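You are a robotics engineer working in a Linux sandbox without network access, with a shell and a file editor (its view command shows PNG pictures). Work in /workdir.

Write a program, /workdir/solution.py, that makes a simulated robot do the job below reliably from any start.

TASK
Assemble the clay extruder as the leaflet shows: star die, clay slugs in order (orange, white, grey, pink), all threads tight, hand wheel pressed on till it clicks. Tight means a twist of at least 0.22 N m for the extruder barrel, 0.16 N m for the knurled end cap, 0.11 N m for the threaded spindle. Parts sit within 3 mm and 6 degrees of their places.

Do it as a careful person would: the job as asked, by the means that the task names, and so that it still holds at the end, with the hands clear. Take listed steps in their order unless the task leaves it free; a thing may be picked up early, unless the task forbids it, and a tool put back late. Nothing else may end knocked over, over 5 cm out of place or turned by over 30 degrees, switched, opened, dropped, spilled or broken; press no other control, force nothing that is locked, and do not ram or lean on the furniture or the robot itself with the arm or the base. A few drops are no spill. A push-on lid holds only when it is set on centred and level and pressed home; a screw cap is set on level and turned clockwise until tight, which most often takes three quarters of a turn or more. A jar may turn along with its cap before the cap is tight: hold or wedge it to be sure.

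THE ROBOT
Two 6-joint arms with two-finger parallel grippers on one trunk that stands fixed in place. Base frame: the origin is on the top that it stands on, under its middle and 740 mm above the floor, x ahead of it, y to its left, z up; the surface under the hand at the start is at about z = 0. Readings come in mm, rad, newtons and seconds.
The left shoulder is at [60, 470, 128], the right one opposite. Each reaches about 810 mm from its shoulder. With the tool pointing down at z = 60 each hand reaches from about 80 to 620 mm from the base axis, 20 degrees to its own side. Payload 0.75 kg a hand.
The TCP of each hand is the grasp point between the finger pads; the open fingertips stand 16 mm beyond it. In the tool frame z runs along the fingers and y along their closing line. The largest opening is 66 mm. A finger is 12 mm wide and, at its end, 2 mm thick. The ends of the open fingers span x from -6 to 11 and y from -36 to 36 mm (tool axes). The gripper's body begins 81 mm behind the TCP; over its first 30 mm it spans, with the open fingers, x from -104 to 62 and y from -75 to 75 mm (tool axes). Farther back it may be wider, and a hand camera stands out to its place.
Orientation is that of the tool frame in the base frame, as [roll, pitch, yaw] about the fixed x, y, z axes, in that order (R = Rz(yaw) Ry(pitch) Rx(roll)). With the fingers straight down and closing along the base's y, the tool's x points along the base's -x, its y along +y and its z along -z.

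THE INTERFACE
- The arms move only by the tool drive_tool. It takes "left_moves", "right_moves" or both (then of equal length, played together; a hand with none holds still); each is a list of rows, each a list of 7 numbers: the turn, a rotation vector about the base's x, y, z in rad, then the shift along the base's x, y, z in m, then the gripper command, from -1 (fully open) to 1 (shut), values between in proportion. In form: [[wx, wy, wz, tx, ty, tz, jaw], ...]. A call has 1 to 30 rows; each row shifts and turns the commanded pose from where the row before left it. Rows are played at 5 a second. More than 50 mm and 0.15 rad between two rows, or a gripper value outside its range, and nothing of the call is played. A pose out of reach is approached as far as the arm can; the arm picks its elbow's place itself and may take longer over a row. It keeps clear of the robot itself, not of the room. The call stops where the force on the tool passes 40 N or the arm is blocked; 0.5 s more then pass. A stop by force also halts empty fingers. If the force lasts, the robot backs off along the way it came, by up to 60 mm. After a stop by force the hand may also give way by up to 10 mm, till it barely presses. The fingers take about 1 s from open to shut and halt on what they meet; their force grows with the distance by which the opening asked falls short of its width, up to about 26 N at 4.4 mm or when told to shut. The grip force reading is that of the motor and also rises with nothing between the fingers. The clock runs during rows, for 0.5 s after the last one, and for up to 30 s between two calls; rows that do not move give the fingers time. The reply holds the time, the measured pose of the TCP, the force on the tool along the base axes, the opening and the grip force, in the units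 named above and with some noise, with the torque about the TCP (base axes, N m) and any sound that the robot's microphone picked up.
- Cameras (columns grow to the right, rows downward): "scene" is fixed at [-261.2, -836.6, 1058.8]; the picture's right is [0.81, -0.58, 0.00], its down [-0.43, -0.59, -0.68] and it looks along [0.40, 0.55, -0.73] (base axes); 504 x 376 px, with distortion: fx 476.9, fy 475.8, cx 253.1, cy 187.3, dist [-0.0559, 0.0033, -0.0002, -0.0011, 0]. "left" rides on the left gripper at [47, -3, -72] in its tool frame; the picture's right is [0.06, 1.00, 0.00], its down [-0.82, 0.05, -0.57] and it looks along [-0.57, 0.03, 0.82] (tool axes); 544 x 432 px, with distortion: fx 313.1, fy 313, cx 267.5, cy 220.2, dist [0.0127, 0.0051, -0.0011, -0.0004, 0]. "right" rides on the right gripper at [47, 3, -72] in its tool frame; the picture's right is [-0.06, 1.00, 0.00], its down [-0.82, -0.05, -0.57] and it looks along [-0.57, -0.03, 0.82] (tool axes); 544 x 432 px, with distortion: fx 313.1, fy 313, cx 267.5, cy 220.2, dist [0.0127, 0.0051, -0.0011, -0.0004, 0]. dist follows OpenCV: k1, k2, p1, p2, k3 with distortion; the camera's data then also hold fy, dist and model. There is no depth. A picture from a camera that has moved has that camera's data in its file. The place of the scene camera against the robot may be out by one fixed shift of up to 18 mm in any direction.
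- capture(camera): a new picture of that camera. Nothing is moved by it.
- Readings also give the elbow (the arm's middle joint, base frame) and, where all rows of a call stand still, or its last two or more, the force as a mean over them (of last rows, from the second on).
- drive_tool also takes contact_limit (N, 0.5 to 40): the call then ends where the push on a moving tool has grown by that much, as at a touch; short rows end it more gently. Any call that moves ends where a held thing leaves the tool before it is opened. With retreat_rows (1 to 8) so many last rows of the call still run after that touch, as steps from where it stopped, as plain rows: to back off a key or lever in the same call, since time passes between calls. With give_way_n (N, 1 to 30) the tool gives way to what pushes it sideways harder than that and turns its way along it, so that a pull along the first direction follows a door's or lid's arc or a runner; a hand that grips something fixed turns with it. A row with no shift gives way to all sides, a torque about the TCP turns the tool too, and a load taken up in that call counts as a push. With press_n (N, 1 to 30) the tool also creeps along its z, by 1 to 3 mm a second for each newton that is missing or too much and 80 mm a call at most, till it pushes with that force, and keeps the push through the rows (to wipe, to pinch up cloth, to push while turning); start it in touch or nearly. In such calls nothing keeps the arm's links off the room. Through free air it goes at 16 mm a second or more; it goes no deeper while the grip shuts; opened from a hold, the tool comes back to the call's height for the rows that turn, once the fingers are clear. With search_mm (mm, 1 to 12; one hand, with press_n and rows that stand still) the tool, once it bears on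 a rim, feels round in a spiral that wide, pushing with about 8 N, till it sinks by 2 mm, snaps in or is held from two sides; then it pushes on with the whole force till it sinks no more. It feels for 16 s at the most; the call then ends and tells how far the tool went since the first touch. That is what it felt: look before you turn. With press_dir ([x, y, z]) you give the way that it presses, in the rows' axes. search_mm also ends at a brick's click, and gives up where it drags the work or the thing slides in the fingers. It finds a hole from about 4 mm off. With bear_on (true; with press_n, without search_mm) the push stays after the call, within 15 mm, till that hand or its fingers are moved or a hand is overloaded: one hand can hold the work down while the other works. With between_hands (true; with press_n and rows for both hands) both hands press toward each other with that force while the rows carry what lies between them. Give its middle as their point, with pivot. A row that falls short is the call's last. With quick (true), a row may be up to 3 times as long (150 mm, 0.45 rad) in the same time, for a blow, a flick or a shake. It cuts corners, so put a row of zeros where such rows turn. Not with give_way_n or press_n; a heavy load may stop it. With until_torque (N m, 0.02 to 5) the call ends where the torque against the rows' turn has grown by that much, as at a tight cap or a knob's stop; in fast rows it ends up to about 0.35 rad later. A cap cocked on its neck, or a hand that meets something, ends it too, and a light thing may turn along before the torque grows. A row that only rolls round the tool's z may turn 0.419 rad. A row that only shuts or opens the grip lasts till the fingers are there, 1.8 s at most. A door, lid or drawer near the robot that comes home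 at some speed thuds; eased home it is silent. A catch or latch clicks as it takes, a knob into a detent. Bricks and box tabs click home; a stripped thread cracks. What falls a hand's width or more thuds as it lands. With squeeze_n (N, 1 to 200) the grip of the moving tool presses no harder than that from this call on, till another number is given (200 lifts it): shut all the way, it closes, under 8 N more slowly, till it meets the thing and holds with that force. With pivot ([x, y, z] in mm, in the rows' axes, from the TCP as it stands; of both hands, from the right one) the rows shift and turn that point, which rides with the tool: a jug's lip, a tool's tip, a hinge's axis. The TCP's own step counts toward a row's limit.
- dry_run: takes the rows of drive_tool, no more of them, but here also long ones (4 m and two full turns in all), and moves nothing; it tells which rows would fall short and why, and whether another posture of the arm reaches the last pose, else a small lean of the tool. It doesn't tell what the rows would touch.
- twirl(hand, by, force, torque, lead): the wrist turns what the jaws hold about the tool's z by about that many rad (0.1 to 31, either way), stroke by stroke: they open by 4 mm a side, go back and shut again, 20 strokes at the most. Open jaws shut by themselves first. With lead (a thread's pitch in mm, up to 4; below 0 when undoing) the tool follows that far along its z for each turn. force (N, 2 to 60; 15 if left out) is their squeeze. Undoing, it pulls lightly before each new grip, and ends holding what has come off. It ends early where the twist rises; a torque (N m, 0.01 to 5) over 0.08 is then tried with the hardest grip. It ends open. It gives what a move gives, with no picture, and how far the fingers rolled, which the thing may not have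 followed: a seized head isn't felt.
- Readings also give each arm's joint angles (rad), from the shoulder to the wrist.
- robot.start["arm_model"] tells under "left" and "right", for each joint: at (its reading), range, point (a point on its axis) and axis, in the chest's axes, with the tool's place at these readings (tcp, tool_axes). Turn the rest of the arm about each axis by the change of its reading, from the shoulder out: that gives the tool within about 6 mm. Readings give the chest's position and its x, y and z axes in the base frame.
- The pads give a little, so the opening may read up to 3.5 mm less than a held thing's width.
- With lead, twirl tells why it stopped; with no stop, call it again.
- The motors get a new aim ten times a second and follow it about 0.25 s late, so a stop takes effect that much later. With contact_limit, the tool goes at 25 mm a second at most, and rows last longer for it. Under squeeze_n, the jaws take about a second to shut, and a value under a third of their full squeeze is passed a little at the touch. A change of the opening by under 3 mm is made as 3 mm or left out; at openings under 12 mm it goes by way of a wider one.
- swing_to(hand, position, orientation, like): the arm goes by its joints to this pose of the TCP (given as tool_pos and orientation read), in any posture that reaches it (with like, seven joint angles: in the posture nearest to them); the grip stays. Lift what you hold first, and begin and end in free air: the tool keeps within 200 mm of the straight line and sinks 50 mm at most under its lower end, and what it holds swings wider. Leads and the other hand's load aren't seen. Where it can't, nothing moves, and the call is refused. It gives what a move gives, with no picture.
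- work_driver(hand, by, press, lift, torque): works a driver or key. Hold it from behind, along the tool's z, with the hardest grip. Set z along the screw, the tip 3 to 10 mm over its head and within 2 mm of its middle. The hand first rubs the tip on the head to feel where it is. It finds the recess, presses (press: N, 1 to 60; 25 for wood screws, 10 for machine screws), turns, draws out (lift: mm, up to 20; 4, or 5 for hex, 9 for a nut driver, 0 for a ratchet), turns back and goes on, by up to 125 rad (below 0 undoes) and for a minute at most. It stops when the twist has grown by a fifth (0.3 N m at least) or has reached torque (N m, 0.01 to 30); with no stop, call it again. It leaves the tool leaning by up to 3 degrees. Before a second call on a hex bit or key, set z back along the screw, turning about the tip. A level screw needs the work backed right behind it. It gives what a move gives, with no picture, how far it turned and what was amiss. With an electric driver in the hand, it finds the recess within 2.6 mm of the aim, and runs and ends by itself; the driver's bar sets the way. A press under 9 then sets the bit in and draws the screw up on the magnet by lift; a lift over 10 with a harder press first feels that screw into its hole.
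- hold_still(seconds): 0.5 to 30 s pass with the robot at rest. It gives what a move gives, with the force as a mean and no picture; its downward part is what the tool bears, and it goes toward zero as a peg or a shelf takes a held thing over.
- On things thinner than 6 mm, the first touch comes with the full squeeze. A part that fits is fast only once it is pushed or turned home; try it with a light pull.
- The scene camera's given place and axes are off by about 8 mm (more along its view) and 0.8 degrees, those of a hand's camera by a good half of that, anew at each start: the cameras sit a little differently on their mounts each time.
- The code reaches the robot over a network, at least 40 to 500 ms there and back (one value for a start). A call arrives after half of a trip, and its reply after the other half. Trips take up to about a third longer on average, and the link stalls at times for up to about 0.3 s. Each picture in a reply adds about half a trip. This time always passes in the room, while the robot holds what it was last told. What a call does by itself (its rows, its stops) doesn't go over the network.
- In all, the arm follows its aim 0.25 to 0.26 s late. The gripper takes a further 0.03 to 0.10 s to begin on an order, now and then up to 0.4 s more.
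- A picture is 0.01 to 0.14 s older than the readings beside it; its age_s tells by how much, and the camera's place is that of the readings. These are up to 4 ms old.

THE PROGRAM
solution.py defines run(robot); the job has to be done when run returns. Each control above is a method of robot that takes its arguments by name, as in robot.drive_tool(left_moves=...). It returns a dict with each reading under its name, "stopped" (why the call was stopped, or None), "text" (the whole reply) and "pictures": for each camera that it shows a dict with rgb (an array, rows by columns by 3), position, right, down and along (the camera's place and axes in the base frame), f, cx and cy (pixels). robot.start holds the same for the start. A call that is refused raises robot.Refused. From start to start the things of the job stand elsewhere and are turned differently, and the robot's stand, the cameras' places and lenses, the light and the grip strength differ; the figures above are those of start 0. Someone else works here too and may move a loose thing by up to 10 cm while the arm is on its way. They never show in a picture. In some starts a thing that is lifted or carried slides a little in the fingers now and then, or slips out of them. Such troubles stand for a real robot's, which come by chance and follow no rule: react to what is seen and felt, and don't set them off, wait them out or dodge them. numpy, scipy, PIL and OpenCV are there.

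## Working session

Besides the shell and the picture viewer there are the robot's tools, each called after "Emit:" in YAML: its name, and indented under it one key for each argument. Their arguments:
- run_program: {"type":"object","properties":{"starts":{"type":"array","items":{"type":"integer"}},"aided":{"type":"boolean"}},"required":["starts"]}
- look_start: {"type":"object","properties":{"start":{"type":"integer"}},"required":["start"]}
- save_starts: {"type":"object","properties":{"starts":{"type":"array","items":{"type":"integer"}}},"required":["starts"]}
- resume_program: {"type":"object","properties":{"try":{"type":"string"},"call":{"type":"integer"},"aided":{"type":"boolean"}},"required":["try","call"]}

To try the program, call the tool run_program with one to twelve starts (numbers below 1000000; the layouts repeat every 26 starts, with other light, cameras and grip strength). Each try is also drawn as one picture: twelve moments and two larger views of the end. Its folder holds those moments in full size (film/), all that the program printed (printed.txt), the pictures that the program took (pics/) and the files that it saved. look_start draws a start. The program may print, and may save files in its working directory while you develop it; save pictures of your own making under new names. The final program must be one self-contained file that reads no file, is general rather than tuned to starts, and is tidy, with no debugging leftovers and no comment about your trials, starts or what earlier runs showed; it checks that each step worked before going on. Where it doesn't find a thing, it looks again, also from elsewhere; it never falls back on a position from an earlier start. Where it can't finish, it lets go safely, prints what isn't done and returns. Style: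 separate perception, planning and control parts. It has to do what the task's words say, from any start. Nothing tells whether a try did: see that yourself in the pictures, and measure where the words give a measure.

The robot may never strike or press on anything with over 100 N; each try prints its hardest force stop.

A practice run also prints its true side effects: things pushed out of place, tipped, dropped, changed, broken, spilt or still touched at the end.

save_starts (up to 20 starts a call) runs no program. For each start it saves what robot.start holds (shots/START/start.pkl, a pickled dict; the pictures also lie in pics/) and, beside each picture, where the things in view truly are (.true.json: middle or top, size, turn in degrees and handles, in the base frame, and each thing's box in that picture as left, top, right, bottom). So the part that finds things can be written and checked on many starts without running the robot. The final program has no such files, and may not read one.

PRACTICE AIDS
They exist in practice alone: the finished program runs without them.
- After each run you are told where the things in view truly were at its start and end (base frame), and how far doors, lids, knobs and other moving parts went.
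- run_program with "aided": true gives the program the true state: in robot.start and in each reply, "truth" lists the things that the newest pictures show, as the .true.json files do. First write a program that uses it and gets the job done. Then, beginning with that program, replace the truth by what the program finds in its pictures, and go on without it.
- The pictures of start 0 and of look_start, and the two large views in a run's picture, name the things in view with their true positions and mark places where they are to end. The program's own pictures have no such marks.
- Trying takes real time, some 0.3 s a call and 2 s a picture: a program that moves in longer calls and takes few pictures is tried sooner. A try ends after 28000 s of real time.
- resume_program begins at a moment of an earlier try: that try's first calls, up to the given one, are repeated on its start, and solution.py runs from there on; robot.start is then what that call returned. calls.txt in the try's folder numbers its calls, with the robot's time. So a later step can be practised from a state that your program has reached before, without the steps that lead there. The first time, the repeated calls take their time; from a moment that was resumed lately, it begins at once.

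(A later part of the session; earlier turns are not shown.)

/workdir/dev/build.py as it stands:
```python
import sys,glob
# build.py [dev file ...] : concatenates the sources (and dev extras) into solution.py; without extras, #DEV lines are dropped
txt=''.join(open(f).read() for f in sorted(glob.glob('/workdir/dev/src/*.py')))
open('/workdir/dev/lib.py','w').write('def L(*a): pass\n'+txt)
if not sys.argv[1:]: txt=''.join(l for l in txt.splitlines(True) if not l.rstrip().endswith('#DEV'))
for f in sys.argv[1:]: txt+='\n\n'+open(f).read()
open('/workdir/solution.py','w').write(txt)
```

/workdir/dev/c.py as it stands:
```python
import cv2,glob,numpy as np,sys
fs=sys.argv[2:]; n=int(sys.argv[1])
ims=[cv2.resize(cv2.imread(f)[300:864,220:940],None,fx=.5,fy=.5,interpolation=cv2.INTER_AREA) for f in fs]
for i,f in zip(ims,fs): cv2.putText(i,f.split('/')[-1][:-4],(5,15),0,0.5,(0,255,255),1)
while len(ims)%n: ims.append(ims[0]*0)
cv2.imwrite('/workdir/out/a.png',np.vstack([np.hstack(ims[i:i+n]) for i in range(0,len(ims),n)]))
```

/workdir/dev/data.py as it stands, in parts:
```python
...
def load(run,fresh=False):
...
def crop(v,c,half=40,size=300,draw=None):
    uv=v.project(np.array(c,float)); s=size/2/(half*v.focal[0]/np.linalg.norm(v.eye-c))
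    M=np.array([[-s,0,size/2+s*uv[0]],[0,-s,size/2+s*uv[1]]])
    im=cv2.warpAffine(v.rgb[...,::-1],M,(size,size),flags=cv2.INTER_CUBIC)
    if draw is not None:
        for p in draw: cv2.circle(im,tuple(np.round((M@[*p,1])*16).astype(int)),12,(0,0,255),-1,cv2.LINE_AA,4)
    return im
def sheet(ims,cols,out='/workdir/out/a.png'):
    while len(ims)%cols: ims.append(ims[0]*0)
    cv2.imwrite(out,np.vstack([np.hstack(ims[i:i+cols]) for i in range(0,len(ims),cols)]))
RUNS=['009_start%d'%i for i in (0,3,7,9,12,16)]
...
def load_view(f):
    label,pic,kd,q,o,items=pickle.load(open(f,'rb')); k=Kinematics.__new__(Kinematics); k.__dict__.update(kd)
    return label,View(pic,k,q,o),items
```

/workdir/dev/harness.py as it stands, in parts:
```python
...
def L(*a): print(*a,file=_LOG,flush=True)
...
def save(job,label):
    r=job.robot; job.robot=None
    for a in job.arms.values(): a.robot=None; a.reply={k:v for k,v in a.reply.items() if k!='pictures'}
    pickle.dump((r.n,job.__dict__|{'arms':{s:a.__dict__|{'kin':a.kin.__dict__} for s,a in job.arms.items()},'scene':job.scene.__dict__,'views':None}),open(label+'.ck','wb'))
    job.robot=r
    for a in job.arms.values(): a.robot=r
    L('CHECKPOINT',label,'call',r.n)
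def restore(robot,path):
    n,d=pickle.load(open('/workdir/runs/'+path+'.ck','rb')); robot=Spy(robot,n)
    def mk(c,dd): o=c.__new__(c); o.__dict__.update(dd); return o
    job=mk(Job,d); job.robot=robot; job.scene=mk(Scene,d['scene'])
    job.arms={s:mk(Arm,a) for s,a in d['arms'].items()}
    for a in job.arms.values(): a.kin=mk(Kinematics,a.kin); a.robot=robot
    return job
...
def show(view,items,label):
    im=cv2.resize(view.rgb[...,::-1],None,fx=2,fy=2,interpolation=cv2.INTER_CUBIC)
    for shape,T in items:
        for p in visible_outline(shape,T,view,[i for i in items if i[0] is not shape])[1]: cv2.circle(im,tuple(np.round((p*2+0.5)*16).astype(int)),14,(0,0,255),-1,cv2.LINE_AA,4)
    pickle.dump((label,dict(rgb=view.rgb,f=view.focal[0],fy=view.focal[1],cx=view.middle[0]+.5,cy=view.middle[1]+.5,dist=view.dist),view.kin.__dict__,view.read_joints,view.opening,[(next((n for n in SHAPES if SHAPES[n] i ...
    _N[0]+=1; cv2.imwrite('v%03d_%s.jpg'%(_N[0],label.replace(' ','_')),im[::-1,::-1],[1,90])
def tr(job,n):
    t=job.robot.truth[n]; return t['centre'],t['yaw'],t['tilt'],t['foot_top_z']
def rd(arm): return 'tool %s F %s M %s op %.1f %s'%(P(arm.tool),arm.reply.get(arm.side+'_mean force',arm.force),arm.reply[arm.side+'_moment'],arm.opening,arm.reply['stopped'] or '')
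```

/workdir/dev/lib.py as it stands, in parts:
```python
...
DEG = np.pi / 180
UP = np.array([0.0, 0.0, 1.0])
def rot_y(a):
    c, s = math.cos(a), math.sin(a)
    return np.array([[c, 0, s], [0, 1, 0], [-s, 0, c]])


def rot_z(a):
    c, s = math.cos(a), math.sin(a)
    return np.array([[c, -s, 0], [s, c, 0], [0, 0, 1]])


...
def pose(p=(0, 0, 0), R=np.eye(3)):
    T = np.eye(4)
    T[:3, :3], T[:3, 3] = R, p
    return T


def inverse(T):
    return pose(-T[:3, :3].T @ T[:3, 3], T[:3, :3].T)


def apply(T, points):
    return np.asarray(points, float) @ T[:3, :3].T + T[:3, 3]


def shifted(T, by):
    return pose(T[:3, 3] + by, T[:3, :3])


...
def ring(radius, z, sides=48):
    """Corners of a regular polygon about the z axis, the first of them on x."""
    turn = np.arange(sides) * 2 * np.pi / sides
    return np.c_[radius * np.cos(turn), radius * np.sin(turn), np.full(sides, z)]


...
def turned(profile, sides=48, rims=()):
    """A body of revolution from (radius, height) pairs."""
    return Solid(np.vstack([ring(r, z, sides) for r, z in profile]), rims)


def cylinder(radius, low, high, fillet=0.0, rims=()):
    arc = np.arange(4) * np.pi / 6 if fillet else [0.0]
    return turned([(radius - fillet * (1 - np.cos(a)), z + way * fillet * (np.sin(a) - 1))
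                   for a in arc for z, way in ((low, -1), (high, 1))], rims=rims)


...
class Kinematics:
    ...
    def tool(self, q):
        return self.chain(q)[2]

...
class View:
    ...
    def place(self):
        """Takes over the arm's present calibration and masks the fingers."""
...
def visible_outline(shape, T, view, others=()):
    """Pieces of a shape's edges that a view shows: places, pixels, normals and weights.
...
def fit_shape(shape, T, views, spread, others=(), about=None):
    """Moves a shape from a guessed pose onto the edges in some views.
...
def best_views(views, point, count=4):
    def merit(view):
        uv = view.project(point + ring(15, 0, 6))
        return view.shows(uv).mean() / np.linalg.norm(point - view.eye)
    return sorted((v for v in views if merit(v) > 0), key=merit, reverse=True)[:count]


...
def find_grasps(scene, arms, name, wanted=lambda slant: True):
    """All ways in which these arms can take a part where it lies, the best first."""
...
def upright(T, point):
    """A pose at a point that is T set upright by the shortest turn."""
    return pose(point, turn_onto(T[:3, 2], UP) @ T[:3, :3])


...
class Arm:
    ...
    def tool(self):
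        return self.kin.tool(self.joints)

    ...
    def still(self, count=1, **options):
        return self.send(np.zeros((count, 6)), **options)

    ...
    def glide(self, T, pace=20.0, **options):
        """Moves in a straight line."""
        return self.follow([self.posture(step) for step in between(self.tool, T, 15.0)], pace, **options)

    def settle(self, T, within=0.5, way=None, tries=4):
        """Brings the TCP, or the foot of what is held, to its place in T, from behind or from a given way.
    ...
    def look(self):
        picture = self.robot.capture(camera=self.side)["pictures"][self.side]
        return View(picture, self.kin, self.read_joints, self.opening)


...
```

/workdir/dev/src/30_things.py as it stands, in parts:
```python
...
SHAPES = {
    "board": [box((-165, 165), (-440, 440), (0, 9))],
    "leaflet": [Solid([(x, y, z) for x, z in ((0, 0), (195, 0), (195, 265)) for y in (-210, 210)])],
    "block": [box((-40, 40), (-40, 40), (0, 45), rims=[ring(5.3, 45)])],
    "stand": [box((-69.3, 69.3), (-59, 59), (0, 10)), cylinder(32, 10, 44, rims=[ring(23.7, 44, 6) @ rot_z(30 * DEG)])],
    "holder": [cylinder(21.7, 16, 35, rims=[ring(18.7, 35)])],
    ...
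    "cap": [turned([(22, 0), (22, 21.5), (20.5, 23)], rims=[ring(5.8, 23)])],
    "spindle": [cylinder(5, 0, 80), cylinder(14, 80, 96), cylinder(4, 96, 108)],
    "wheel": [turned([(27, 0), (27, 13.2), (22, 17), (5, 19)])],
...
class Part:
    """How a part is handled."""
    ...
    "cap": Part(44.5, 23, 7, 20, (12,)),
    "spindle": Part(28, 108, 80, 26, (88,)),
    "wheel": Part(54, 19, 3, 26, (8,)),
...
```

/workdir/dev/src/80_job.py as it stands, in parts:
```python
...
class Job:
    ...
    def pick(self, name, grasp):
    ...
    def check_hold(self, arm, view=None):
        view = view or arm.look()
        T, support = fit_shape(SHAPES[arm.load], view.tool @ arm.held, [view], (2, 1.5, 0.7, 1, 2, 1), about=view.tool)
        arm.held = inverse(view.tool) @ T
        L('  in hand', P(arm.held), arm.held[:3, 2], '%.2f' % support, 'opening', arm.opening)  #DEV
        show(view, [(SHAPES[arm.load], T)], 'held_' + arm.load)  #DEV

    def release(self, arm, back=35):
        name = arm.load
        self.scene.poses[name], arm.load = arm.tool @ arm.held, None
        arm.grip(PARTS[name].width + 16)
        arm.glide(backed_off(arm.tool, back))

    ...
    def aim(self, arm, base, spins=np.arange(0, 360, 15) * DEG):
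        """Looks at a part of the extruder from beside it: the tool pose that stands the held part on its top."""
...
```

View /workdir/out/a.png

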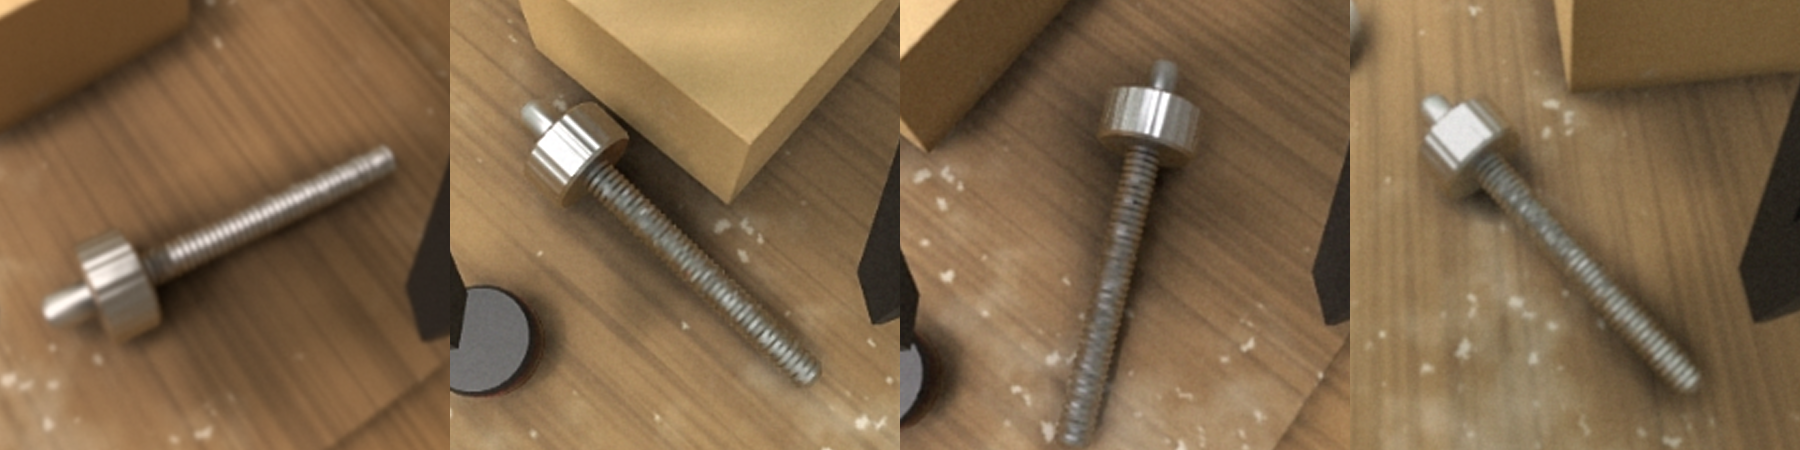

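```bash
cd /workdir/dev; cat > geo2.py <<'E'
import sys,glob; sys.path.insert(0,'/workdir/dev')
from data import *
def search(f,p,cases,spread,steps=(1,0.5,0.25),fixed=()):
    p=np.array(p,float)
    def score(p,keep=False):
        s=f(p); tot=0
        for c in cases:
            T,sc=fit_shape(s,c[0],c[1],spread,about=pose(apply(c[0],c[2]),c[0][:3,:3])); tot+=sc
            if keep: c[0]=T
        return tot/len(cases)
    for step in steps:
        score(p,True); cur=score(p)
        for i in range(len(p)):
            if i in fixed: continue
            for sg in (1,-1):
                moved=False
                while True:
                    q=p.copy(); q[i]+=sg*step; s=score(q)
                    if s<=cur: break
                    p,cur,moved=q,s,True
                if moved: break
        print(p,round(cur,3),flush=True)
    return p
if __name__=='__main__':
    f=lambda p:[turned([(p[0]-p[5],0),(p[0],p[5]*1.5),(p[0],p[1])]),cylinder(p[3],p[1],p[2]),turned([(p[4],p[2]),(p[4],108-p[6]*1.5),(p[4]-p[6],108)])]
    p=[4.8,82,96,14,4.2,1,0.7]; cases=[]
    for r in RUNS:
        D=load(r); th=D['truth']['spindle']
        if 'spindle' not in D['close']: continue
        V=D['close']['spindle']; c=np.array(th['centre'],float)+[3,0,0]
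        V=V+best_views([v for v in D['views'] if v.kin is V[0].kin],c,2)
        best=max((fit_shape(f(p),pose(c,rot_z(y*DEG)@rot_y(84*DEG))@pose([0,0,-54]),V,(5,5,0.5,0,1,8),about=pose(c,rot_z(y*DEG))) for y in range(0,360,15)),key=lambda r:r[1])
        print(r,best[1]); cases.append([best[0],V,[0,0,60]])
    for n in (2,3,5):
        _,v,items=load_view('/workdir/runs/028_start0/v%03d.pkl'%n); T0=load_view('/workdir/runs/028_start0/v002.pkl'); held=inverse(T0[1].tool)@T0[2][0][1]
        T=v.tool@pose([3,0,5],rot_y(np.pi+54*DEG)@rot_z(0))@pose([0,0,-88])
        if apply(inverse(v.tool)@T,[0,0,0])[0]>0: T=v.tool@pose([3,0,5],rot_y(np.pi-54*DEG))@pose([0,0,-88])
        T,s=fit_shape(f(p),T,[v],(2,1,2,2,2,2),about=v.tool); print(s); cases.append([T,[v],[0,0,88]])
    p=search(f,p,cases,(.7,.7,.7,.7,.7,0))
    sheet([crop(V[0],apply(T,[0,0,c[2]]),62 if c[2]<80 else 24,450,visible_outline(f(p),T,V[0])[1]) for T,V,c in cases],4)
    for T,V,c in cases[-3:]: print(inverse(V[0].tool)@T)
E
time python3 geo2.py
```

```text
009_start0 0.39855169009430447
009_start3 0.410083419392471
009_start9 0.39670065955534
009_start12 0.29356782118248625
0.3420514791607961
0.4624733542187758
0.4559086857815377
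[ 4.8 84.  96.  14.   4.2  4.   0.7] 0.431
[ 4.8 83.5 95.5 14.   4.7  4.   0.7] 0.475
[ 4.8  83.   95.25 14.    4.7   4.    0.95] 0.485
[[ -0.55  -0.02   0.83 -73.16]
 [ -0.01   1.     0.02  -1.09]
 [ -0.83   0.01  -0.55  55.55]
 [  0.     0.     0.     1.  ]]
[[ -0.56  -0.05   0.82 -72.73]
 [  0.     1.     0.06  -5.54]
 [ -0.83   0.04  -0.56  57.73]
 [  0.     0.     0.     1.  ]]
[[ -0.56  -0.05   0.83 -72.81]
 [  0.     1.     0.06  -5.13]
 [ -0.83   0.03  -0.56  57.29]
 [  0.     0.     0.     1.  ]]
real	0m13.747s
user	0m19.596s
sys	0m0.515s
```

View /workdir/out/a.png

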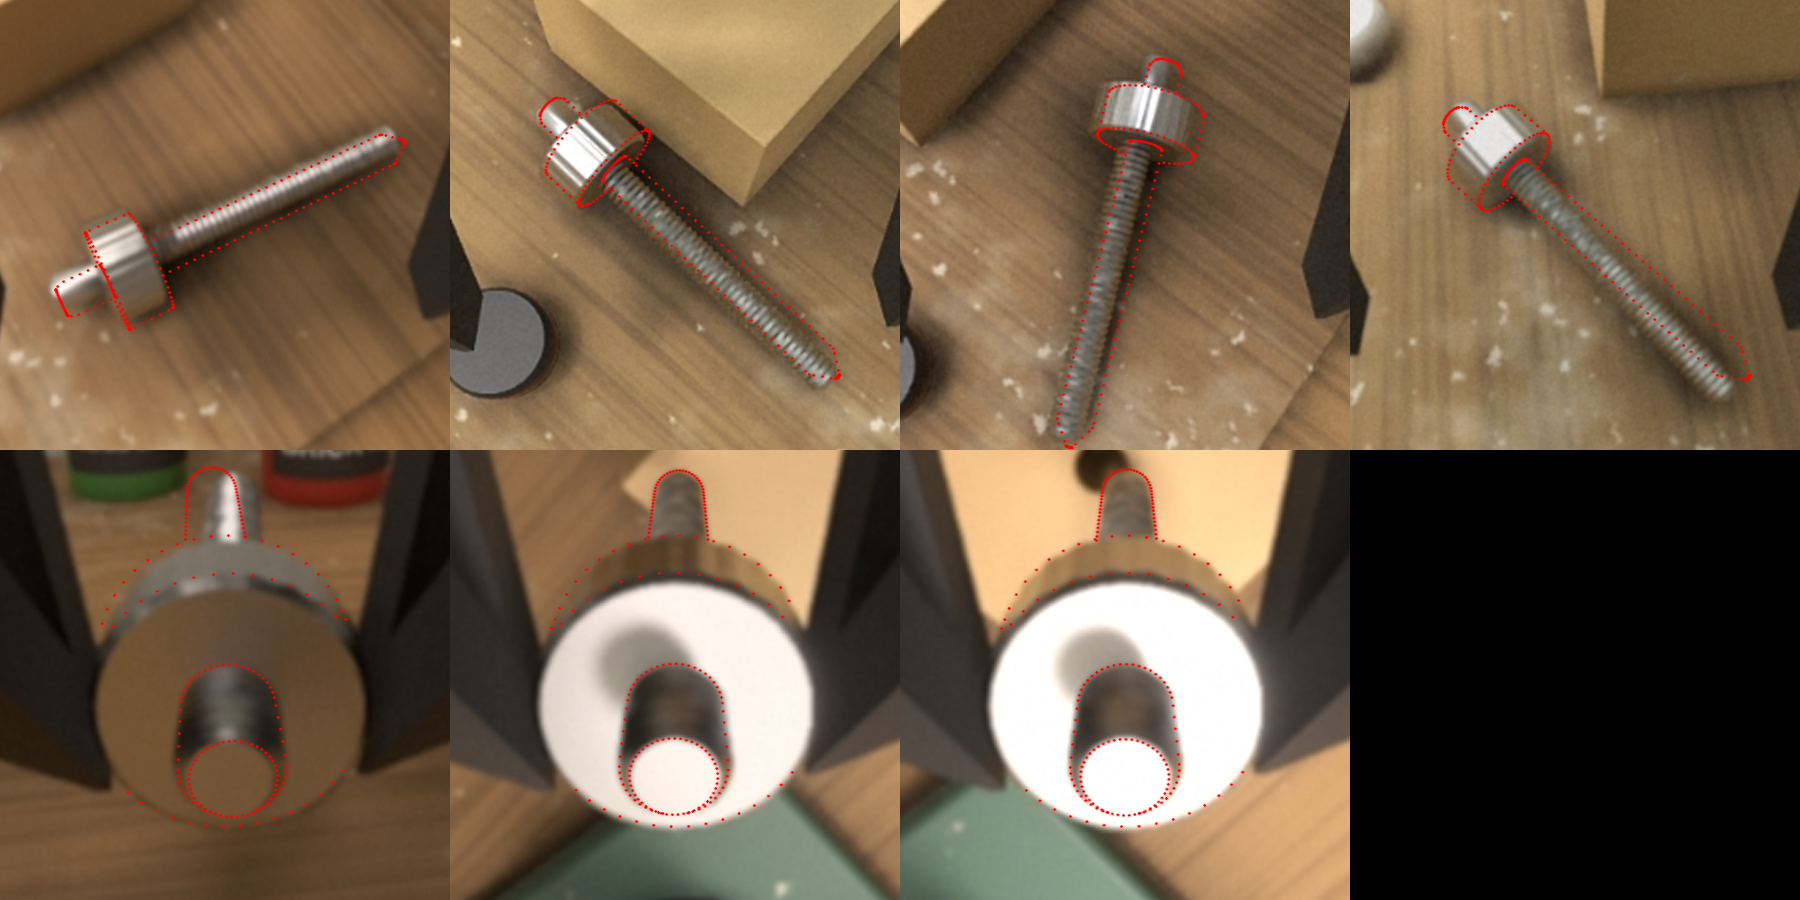

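```bash
cd /workdir/dev; python3 - <<'E'
s=open('src/30_things.py').read()
s=s.replace('''"spindle": [cylinder(5, 0, 80), cylinder(14, 80, 96), cylinder(4, 96, 108)],''','''"spindle": [turned([(3.5, 0), (4.8, 2), (4.8, 82)]), turned([(13, 82), (14, 83), (14, 95), (13, 96)], rims=[ring(13, 96)]),
                turned([(4.7, 96), (4.7, 107), (3.8, 108)], rims=[ring(3.8, 108)])],''')
s=s.replace("Part(28, 108, 80, 26, (88,))","Part(28, 108, 80, 26, (89,))")
open('src/30_things.py','w').write(s)
s=open('src/80_job.py').read()
s=s.replace("(2, 1.5, 0.7, 1, 2, 1), about=view.tool","(2, 1.0, 0.7, 2, 2, 2), about=view.tool @ pose([0, 0, 8])")
open('src/80_job.py','w').write(s)
E
cat > x6.py <<'E'
def run(robot):
    job=restore(robot,'028_start0/spindle'); sc=job.scene; arm=job.arms['right']; robot=job.robot; name='spindle'
    arm.held=pose([3,0,5],arm.held[:3,:3])@pose([0,0,-89])
    tool=job.aim(arm,'block'); place=tool@arm.held
    arm.glide(shifted(tool,12*UP)); L('miss',arm.settle(shifted(tool,5*UP),0.4,UP),rd(arm))
    v=arm.look(); job.check_hold(arm,v); tool=place@inverse(arm.held)
    L('miss',arm.settle(shifted(tool,3*UP),0.4,UP),rd(arm))
    v=arm.look(); show(v,[(SHAPES['block'],sc.poses['block']),(SHAPES[name],v.tool@arm.held)],'entry'); L(tr(job,name))
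    save(job,'spindle_entry')
    for i in range(4): arm.still(8,press_n=3,press_dir=[0,0,-1]); L(rd(arm))
    v=arm.look(); show(v,[(SHAPES['block'],sc.poses['block']),(SHAPES[name],v.tool@arm.held)],'in'); L(tr(job,name))
    save(job,'spindle_in')
    job.release(arm); arm.look(); L(tr(job,name))
    sc.poses[name]=upright(sc.poses[name],[*sc.poses['block'][:2,3],sc.poses[name][2,3]])
    save(job,'stood')
    g=find_grasps(sc,[arm],name,lambda s:s==0); L(len(g))
    job.pick(name,g[0]); L(tr(job,name)); save(job,'regrasped')
E
python3 build.py harness.py x6.py
```

```text
(no output)
```

Emit:
resume_program:
  try: "028_start0"
  call: 370
  aided: true

```text
start 0: the program ran to its end; ended at 943 s after 29 calls; force stops 0; side effects: gun spindle is still touched; picture: runs/029_start0/film.png
truly, at the start (base frame, mm): cast extruder stand middle [300.0, -148.0, 31.0], turned -98.0 degrees; six-sided die holder middle [240.0, 126.0, 27.0], turned -90.0 degrees; star die middle [141.0, 134.0, 9.0], turned 88.0 degrees; orange clay slug middle [144.0, -110.0, 13.0], turned -38.0 degrees; white clay slug middle [195.0, -402.0, 17.0], turned 18.0 degrees; grey clay slug middle [99.0, -22.0, 8.0], turned -73.0 degrees; pink clay slug middle [458.0, -50.0, 17.0], turned -152.0 degrees; extruder piston middle [281.0, -404.0, 18.0], turned 66.0 degrees; extruder barrel middle [342.0, 75.0, 26.0], turned 73.0 degrees; knurled end cap middle [436.0, -115.0, 21.0], turned -55.0 degrees; threaded spindle middle [397.0, -413.0, 20.0], turned -68.0 degrees; hand wheel middle [396.0, 279.0, 19.0], turned -14.0 degrees; extruder ware board middle [320.0, -35.0, 5.0], turned -90.0 degrees; spindle block middle [389.0, -305.0, 32.0], turned -90.0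 degrees; clay extruder leaflet middle [594.0, -50.0, 133.0], turned -90.0 degrees; sealed red paint pot middle [616.0, -477.0, 31.0], turned -78.0 degrees
truly, at the end (base frame, mm): cast extruder stand middle [300.0, -148.0, 31.0], turned -98.0 degrees; extruder barrel middle [300.0, -148.0, 110.0], turned 172.0 degrees; knurled end cap middle [300.0, -148.0, 159.0], turned -63.0 degrees; threaded spindle middle [389.0, -305.0, 106.0], turned -56.0 degrees; hand wheel middle [396.0, 279.0, 19.0], turned -14.0 degrees; spindle block middle [388.0, -305.0, 32.0], turned -90.0 degrees; sealed green paint pot middle [641.0, -397.0, 31.0], turned -78.0 degrees; sealed red paint pot middle [616.0, -477.0, 31.0], turned -78.0 degrees; extruder ware board middle [320.0, -35.0, 5.0], turned -90.0 degrees; square die middle [241.0, 291.0, 14.0], turned -90.0 degrees; clay extruder leaflet middle [594.0, -50.0, 133.0], turned -90.0 degrees; terracotta pinch bowl middle [616.0, 453.0, 26.0], turned -90.0 degrees
```

```bash
cd /workdir/runs/029_start0; cat log.txt printed.txt; python3 /workdir/dev/c.py 4 $(ls v*.jpg | tail -12)
```

```text
  in hand [-71.   -5.3  57.2] tilt 55.0 yaw 179.7 [ 0.82  0.06 -0.57] 0.72 opening 27.1
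  aim block [ 392.6 -306.5    8.9] tilt 0.0 yaw -0.5 moved [-0.05  0.37  0.06] 0.80
miss [ 0.53  0.17 -0.14] tool [ 396.  -311.   150.2] tilt 54.9 yaw 140.0 F [0.4 0.  1.6] M [0.03, 0.01, -0.01] op 27.1 
  in hand [-71.1  -5.1  57.5] tilt 54.9 yaw 179.8 [ 0.82  0.06 -0.58] 0.73 opening 27.1
miss [-0.37 -0.69  0.01] tool [ 397.5 -310.6  148.3] tilt 55.2 yaw 139.5 F [-0.1  0.   0.4] M [0.01, 0.01, -0.04] op 27.1 
([389.0, -304.0, 110.0], -56.0, 0, [56.0, 164.0])
CHECKPOINT spindle_entry call 383
tool [ 397.3 -311.3  136.8] tilt 55.0 yaw 139.4 F [0.52, 0.43, 0.02] M [0.0, 0.06, 0.01] op 27.1 
tool [ 397.3 -311.7  123.4] tilt 55.1 yaw 139.5 F [0.36, 0.25, 0.03] M [0.0, 0.08, 0.02] op 27.1 
tool [ 396.7 -311.9  110.6] tilt 55.1 yaw 139.6 F [0.53, 0.33, -0.01] M [0.01, 0.05, 0.02] op 27.1 
tool [ 396.8 -312.   106. ] tilt 55.1 yaw 139.9 F [0.5, -0.03, 2.63] M [-0.06, 0.02, -0.01] op 27.1 
([389.0, -305.0, 68.0], -56.0, 0, [14.0, 122.0])
CHECKPOINT spindle_in call 388
([389.0, -305.0, 68.0], -56.0, 0, [14.0, 122.0])
CHECKPOINT stood call 391
58
pick spindle right slant 0.0 [ 394.  -305.8  110.7] tilt 0.0 yaw -153.0 seen [ 392.5 -307.3   14.7] tilt 0.0 yaw 27.0 moved [-0.18 -0.84  0.05] 0.49
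  miss [-0.52  0.62 -1.45] force [ 0.3 -0.5  0.7]
  gripped 26.8 26.1 held [ 1.9  1.  97.4] tilt 0.2 yaw 179.9
  in hand [ 1.8  0.8 97.5] tilt 0.8 yaw 179.7 [-0.01 -0.01 -1.  ] 0.55 opening 26.8
([389.0, -305.0, 106.0], -56.0, 1, [52.0, 161.0])
CHECKPOINT regrasped call 399
```

```bash
cd /workdir; ls dev dev/src; wc -l dev/src/*.py dev/*.py; ls runs | tail -20
```

```text
dev:
ba.py
ba2.py
base0.py
build.py
c.py
data.py
devlog.py
e1.py
e2.py
e3.py
fing.py
fing2.py
fit.py
geo.py
geo2.py
harness.py
kin.py
lib.py
m.py
mont.py
off.py
sfm.py
src
stats.py
t1.py
t2.py
t3.py
t4.py
t5.py
tc.py
tc2.py
td.py
x1.py
x2.py
x3.py
x4.py
x5.py
x6.py

dev/src:
10_geometry.py
20_robot.py
30_things.py
40_views.py
45_fit.py
50_find.py
60_plan.py
70_arm.py
80_job.py
   172 dev/src/10_geometry.py
    74 dev/src/20_robot.py
    50 dev/src/30_things.py
   228 dev/src/40_views.py
    99 dev/src/45_fit.py
   226 dev/src/50_find.py
   252 dev/src/60_plan.py
   123 dev/src/70_arm.py
   151 dev/src/80_job.py
    29 dev/ba.py
    45 dev/ba2.py
    29 dev/base0.py
     7 dev/build.py
     6 dev/c.py
    40 dev/data.py
     5 dev/devlog.py
    10 dev/e1.py
    39 dev/e2.py
    13 dev/e3.py
    13 dev/fing.py
    61 dev/fing2.py
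    41 dev/fit.py
    49 dev/geo.py
    41 dev/geo2.py
    46 dev/harness.py
    29 dev/kin.py
  1376 dev/lib.py
    15 dev/m.py
    15 dev/mont.py
     8 dev/off.py
    72 dev/sfm.py
     9 dev/stats.py
    16 dev/t1.py
    17 dev/t2.py
    26 dev/t3.py
    11 dev/t4.py
    38 dev/t5.py
    18 dev/tc.py
    18 dev/tc2.py
    21 dev/td.py
    17 dev/x1.py
    12 dev/x2.py
    18 dev/x3.py
    15 dev/x4.py
    32 dev/x5.py
    17 dev/x6.py
  3649 total
013_start0
014_start18
014_start20
014_start21
014_start23
015_start0
016_start0
017_start0
018_start0
019_start0
020_start0
021_start0
022_start0
023_start0
024_start0
025_start0
026_start0
027_start0
028_start0
029_start0
```

```bash
cd /workdir/dev; cat src/10_geometry.py src/20_robot.py src/30_things.py
```

```text
"""Assembles the clay extruder with two arms and their hand cameras.

The file has four parts: models (geometry, robot, things), perception, planning and control.
Lengths are in mm, angles in rad, poses are 4 x 4 matrices in the base frame.
"""
import itertools
import math
from dataclasses import dataclass, field

import cv2
import numpy as np
from scipy.optimize import least_squares
from scipy.spatial import ConvexHull
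from scipy.spatial.distance import cdist
from scipy.spatial.transform import Rotation


class Trouble(Exception):
    """A step did not work; the message tells what was seen or felt."""


# ======================================================================================
# Models: geometry
# ======================================================================================

DEG = np.pi / 180
UP = np.array([0.0, 0.0, 1.0])


def rot_y(a):
    c, s = math.cos(a), math.sin(a)
    return np.array([[c, 0, s], [0, 1, 0], [-s, 0, c]])


def rot_z(a):
    c, s = math.cos(a), math.sin(a)
    return np.array([[c, -s, 0], [s, c, 0], [0, 0, 1]])


def rot_vec(w):
    return cv2.Rodrigues(np.asarray(w, float))[0]


def vec_rot(R):
    return Rotation.from_matrix(R).as_rotvec()


def pose(p=(0, 0, 0), R=np.eye(3)):
    T = np.eye(4)
    T[:3, :3], T[:3, 3] = R, p
    return T


def inverse(T):
    return pose(-T[:3, :3].T @ T[:3, 3], T[:3, :3].T)


def apply(T, points):
    return np.asarray(points, float) @ T[:3, :3].T + T[:3, 3]


def shifted(T, by):
    return pose(T[:3, 3] + by, T[:3, :3])


def unit(v):
    return v / np.maximum(np.linalg.norm(v, axis=-1, keepdims=True), 1e-9)


def angle_between(a, b):
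    return math.acos(max(-1.0, min(1.0, a @ b / math.sqrt((a @ a) * (b @ b)))))


def wrap(a, period=2 * np.pi):
    return (a + period / 2) % period - period / 2


def turn_onto(a, b):
    """The smallest rotation that takes direction a to direction b."""
    axis = np.cross(a, b)
    if np.linalg.norm(axis) < 1e-6:
        axis = np.cross(a, [0.6, 0.8, 0.0])
    return rot_vec(unit(axis) * angle_between(a, b))


def between(a, b, step):
    """Poses along the straight way from a (left out) to b, about step mm apart."""
    shift, turn = b[:3, 3] - a[:3, 3], vec_rot(b[:3, :3] @ a[:3, :3].T)
    count = 1 + int(max(np.linalg.norm(shift), 150 * np.linalg.norm(turn)) / step)
    return [pose(a[:3, 3] + t * shift, rot_vec(t * turn) @ a[:3, :3]) for t in np.arange(1, count + 1) / count]


def yaw_of(T):
    return float(np.arctan2(T[1, 0], T[0, 0]))


def tilt_of(T):
    return angle_between(T[:3, 2], UP)


def pointing_down(yaw, lean=0.0):
    """Tool axes with the camera looking towards yaw and the fingers leaning that way."""
    return rot_z(yaw) @ rot_y(np.pi - lean)



def ring(radius, z, sides=48):
    """Corners of a regular polygon about the z axis, the first of them on x."""
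    turn = np.arange(sides) * 2 * np.pi / sides
    return np.c_[radius * np.cos(turn), radius * np.sin(turn), np.full(sides, z)]


def edge_pieces(a, b, normal, other_normal):
    """Cuts an edge into short pieces: rows of middle, extent and its two faces' normals."""
    count = int(np.linalg.norm(b - a) / 2.5) + 1
    middles = a + (np.arange(count)[:, None] + 0.5) / count * (b - a)
    return np.c_[middles, np.tile(np.r_[(b - a) / count, normal, other_normal], (count, 1))]


class Solid:
    """A convex body, with the rims of any holes in its upper and lower face."""

    def __init__(self, corners, rims=()):
        self.corners = np.asarray(corners, float)
        self.low, self.high = self.corners.min(0), self.corners.max(0)
        hull = ConvexHull(self.corners)
        self.planes = np.unique(hull.equations.round(5), axis=0)
        normals, edges = hull.equations[:, :3], []
        for face, (triangle, neighbours) in enumerate(zip(hull.simplices, hull.neighbors)):
            for k, other in enumerate(neighbours):
                if other > face and normals[face] @ normals[other] < 0.9999:
                    edges.append(edge_pieces(*self.corners[np.delete(triangle, k)], normals[face], normals[other]))
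        for rim in rims:
            normal = UP * np.sign(rim[0, 2] - self.corners[:, 2].mean())
            edges += [edge_pieces(a, b, normal, normal) for a, b in zip(rim, np.roll(rim, 1, axis=0))]
        self.edges = np.vstack(edges)

    def outline(self, eye):
        """Middles and extents of the pieces of edge that show from a place."""
        middle, extent, normal, other = np.split(self.edges, 4, axis=1)
        facing, other_facing = (((eye - middle) * n).sum(1) > 0 for n in (normal, other))
        bend = (normal * other).sum(1)
        shown = (facing != other_facing) | (facing & ((bend < 0.6) | (bend > 0.9999)))
        return middle[shown], extent[shown]

    def distance(self, points):
        """How far points lie outside (at least)."""
        return (points @ self.planes[:, :3].T + self.planes[:, 3]).max(-1)

    def hides(self, points, eye):
        """Which points lie in or behind this body, seen from a place."""
        at_eye = self.planes[:, :3] @ eye + self.planes[:, 3] + 0.2
        at_point = points @ self.planes[:, :3].T + self.planes[:, 3] + 0.2
        crossing = at_eye / np.where(at_eye == at_point, 1e-9, at_eye - at_point)
        enters = np.where(at_point < at_eye, crossing, 0).max(1)
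        leaves = np.where(at_point > at_eye, crossing, 1).min(1)
        return enters < np.minimum(leaves, 1)


def turned(profile, sides=48, rims=()):
    """A body of revolution from (radius, height) pairs."""
    return Solid(np.vstack([ring(r, z, sides) for r, z in profile]), rims)


def cylinder(radius, low, high, fillet=0.0, rims=()):
    arc = np.arange(4) * np.pi / 6 if fillet else [0.0]
    return turned([(radius - fillet * (1 - np.cos(a)), z + way * fillet * (np.sin(a) - 1))
                   for a in arc for z, way in ((low, -1), (high, 1))], rims=rims)


def box(x_range, y_range, z_range, rims=()):
    return Solid(list(itertools.product(x_range, y_range, z_range)), rims)

# ======================================================================================
# Models: the robot
# ======================================================================================

SIDES = {"right": 1, "left": -1}
UPPER_ARM = np.array([60.0, 0.0, 300.0])
FOREARM, HAND = 300.0, 200.0
FULL_OPENING, FINGERTIP = 66.0, 16.0
PAD_X = 3.0  # the middle of the pads along the tool's x
# Outline of a shut finger as its camera sees it: front edge, tip and outer edge.
FINGER_OUTLINE = np.array([[-18.23, 4.61, -30], [-1.35, -0.13, 15.75], [8.78, 0.08, 16.41], [17.33, 23.12, -30]])


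class Kinematics:
    """One arm's joints and its camera mount; calibration fills in offsets and mount."""

    def __init__(self, side, start):
        model = start["arm_model"][side]
        self.mirror = SIDES[side]
        self.shoulder = np.round(start["chest position"]) + model["point"][1]
        self.limits = np.delete(np.array(model["range"]), 2, axis=0)
        self.offsets = np.zeros(6)  # true joint angles less the read ones
        roll = Rotation.from_euler("xyz", [-35.0, 0, 90 + 3.43 * self.mirror], degrees=True)
        self.mount = pose([47, 3 * self.mirror, -72], roll.as_matrix())

    def chain(self, q):
        """Elbow, wrist and tool pose at joint angles q."""
        upper = rot_z(self.mirror * q[0]) @ rot_y(q[1])
        fore = upper @ rot_y(q[2])
        tool = fore @ rot_z(self.mirror * q[3]) @ rot_y(q[4]) @ rot_z(self.mirror * q[5])
        elbow = self.shoulder + upper @ UPPER_ARM
        wrist = elbow + FOREARM * fore[:, 2]
        return elbow, wrist, pose(wrist + HAND * tool[:, 2], tool)

    def tool(self, q):
        return self.chain(q)[2]

    def joints(self, T):
        """Joint angles for a tool pose, elbow up; None if it is too far away."""
        d = T[:3, 3] - HAND * T[:3, 2] - self.shoulder
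        upper, bend = np.linalg.norm(UPPER_ARM), np.arctan2(UPPER_ARM[0], UPPER_ARM[2])
        cosine = (d @ d - upper ** 2 - FOREARM ** 2) / (2 * upper * FOREARM)
        if abs(cosine) > 1:
            return None
        knee, azimuth = np.arccos(cosine), np.arctan2(d[1], d[0])
        rise = np.arctan2(np.hypot(d[0], d[1]), d[2])
        rise -= np.arctan2(FOREARM * np.sin(knee), upper + FOREARM * np.cos(knee))
        W = (rot_z(azimuth) @ rot_y(rise + knee)).T @ T[:3, :3]
        return np.array([self.mirror * azimuth, rise - bend, knee + bend,
                         self.mirror * np.arctan2(W[1, 2], W[0, 2]), np.arccos(np.clip(W[2, 2], -1, 1)),
                         self.mirror * np.arctan2(W[2, 1], -W[2, 0])])

    def ease(self, q):
        """How far (rad) a posture is from joint limits, full stretch and a straight wrist."""
        if q is None:
            return -1.0
        to_limits = np.minimum(q - self.limits[:, 0], self.limits[:, 1] - q).min()
        return float(min(to_limits - 0.1, q[2] - 0.5, q[4] - 0.3, 2.0 - abs(q[3]), q[0] + 0.6, 1.75 - q[0]))

    def reaches(self, T):
        return self.ease(self.joints(T)) > 0

    def bearing(self, point):
        """Direction and level distance of a point from the shoulder."""
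        d = np.asarray(point)[:2] - self.shoulder[:2]
        return float(np.arctan2(d[1], d[0])), float(np.hypot(*d))

    def around_shoulder(self, azimuth, radius, height, turn=0.0, lean=0.0):
        """A tool pose given in polar terms; angles count towards the other arm."""
        azimuth, turn = self.mirror * azimuth, self.mirror * turn
        p = self.shoulder[:2] + radius * np.array([np.cos(azimuth), np.sin(azimuth)])
        return pose([*p, height], pointing_down(azimuth + turn, lean))



# ======================================================================================
# Models: the things (each stands on its own z = 0, with its axis along z)
# ======================================================================================

BOARD = np.array([330.0, 880.0, 9.0])
SLUGS = ("orange slug", "white slug", "grey slug", "pink slug")
SHAPES = {
    "board": [box((-165, 165), (-440, 440), (0, 9))],
    "leaflet": [Solid([(x, y, z) for x, z in ((0, 0), (195, 0), (195, 265)) for y in (-210, 210)])],
    "block": [box((-40, 40), (-40, 40), (0, 45), rims=[ring(5.3, 45)])],
    "stand": [box((-69.3, 69.3), (-59, 59), (0, 10)), cylinder(32, 10, 44, rims=[ring(23.7, 44, 6) @ rot_z(30 * DEG)])],
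    "holder": [cylinder(21.7, 16, 35, rims=[ring(18.7, 35)])],
    **dict.fromkeys(("star die", "square die"), [turned([(16, 0), (17, 1), (17, 8), (16, 9)], rims=[ring(16, 0), ring(16, 9)])]),
    "barrel": [cylinder(17, 0, 95, rims=[ring(15, 0), ring(15, 95)])],
    **dict.fromkeys(SLUGS, [turned([(11.8, 0), (13.1, 4), (13.5, 8), (13.1, 12), (11.8, 16)])]),
    "piston": [cylinder(13.4, 0, 18)],
    "cap": [turned([(22, 0), (22, 21.5), (20.5, 23)], rims=[ring(5.8, 23)])],
    "spindle": [turned([(3.5, 0), (4.8, 2), (4.8, 82)]), turned([(13, 82), (14, 83), (14, 95), (13, 96)], rims=[ring(13, 96)]),
                turned([(4.7, 96), (4.7, 107), (3.8, 108)], rims=[ring(3.8, 108)])],
    "wheel": [turned([(27, 0), (27, 13.2), (22, 17), (5, 19)])],
}


def height_of(name):
    return max(solid.high[2] for solid in SHAPES[name])


@dataclass(frozen=True)
class Part:
    """How a part is handled."""
    width: float  # between the pads
    height: float
    tips: float  # how high the fingertips stay when it is taken from above
    squeeze: float
    side_holds: tuple  # heights on its axis at which it can be taken from the side
    either_way_up: bool = False


PARTS = {
    "holder": Part(43.5, 35, 21, 20, (25,)),
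    "star die": Part(34, 9, 2.5, 15, (4.5, 6.5), True),
    "barrel": Part(34, 95, 70, 26, (60, 50, 70), True),
    **dict.fromkeys(SLUGS, Part(27, 16, 4.5, 4, (8.5,), True)),
    "piston": Part(27, 18, 7, 15, (9,)),
    "cap": Part(44.5, 23, 7, 20, (12,)),
    "spindle": Part(28, 108, 80, 26, (89,)),
    "wheel": Part(54, 19, 3, 26, (8,)),
}
```

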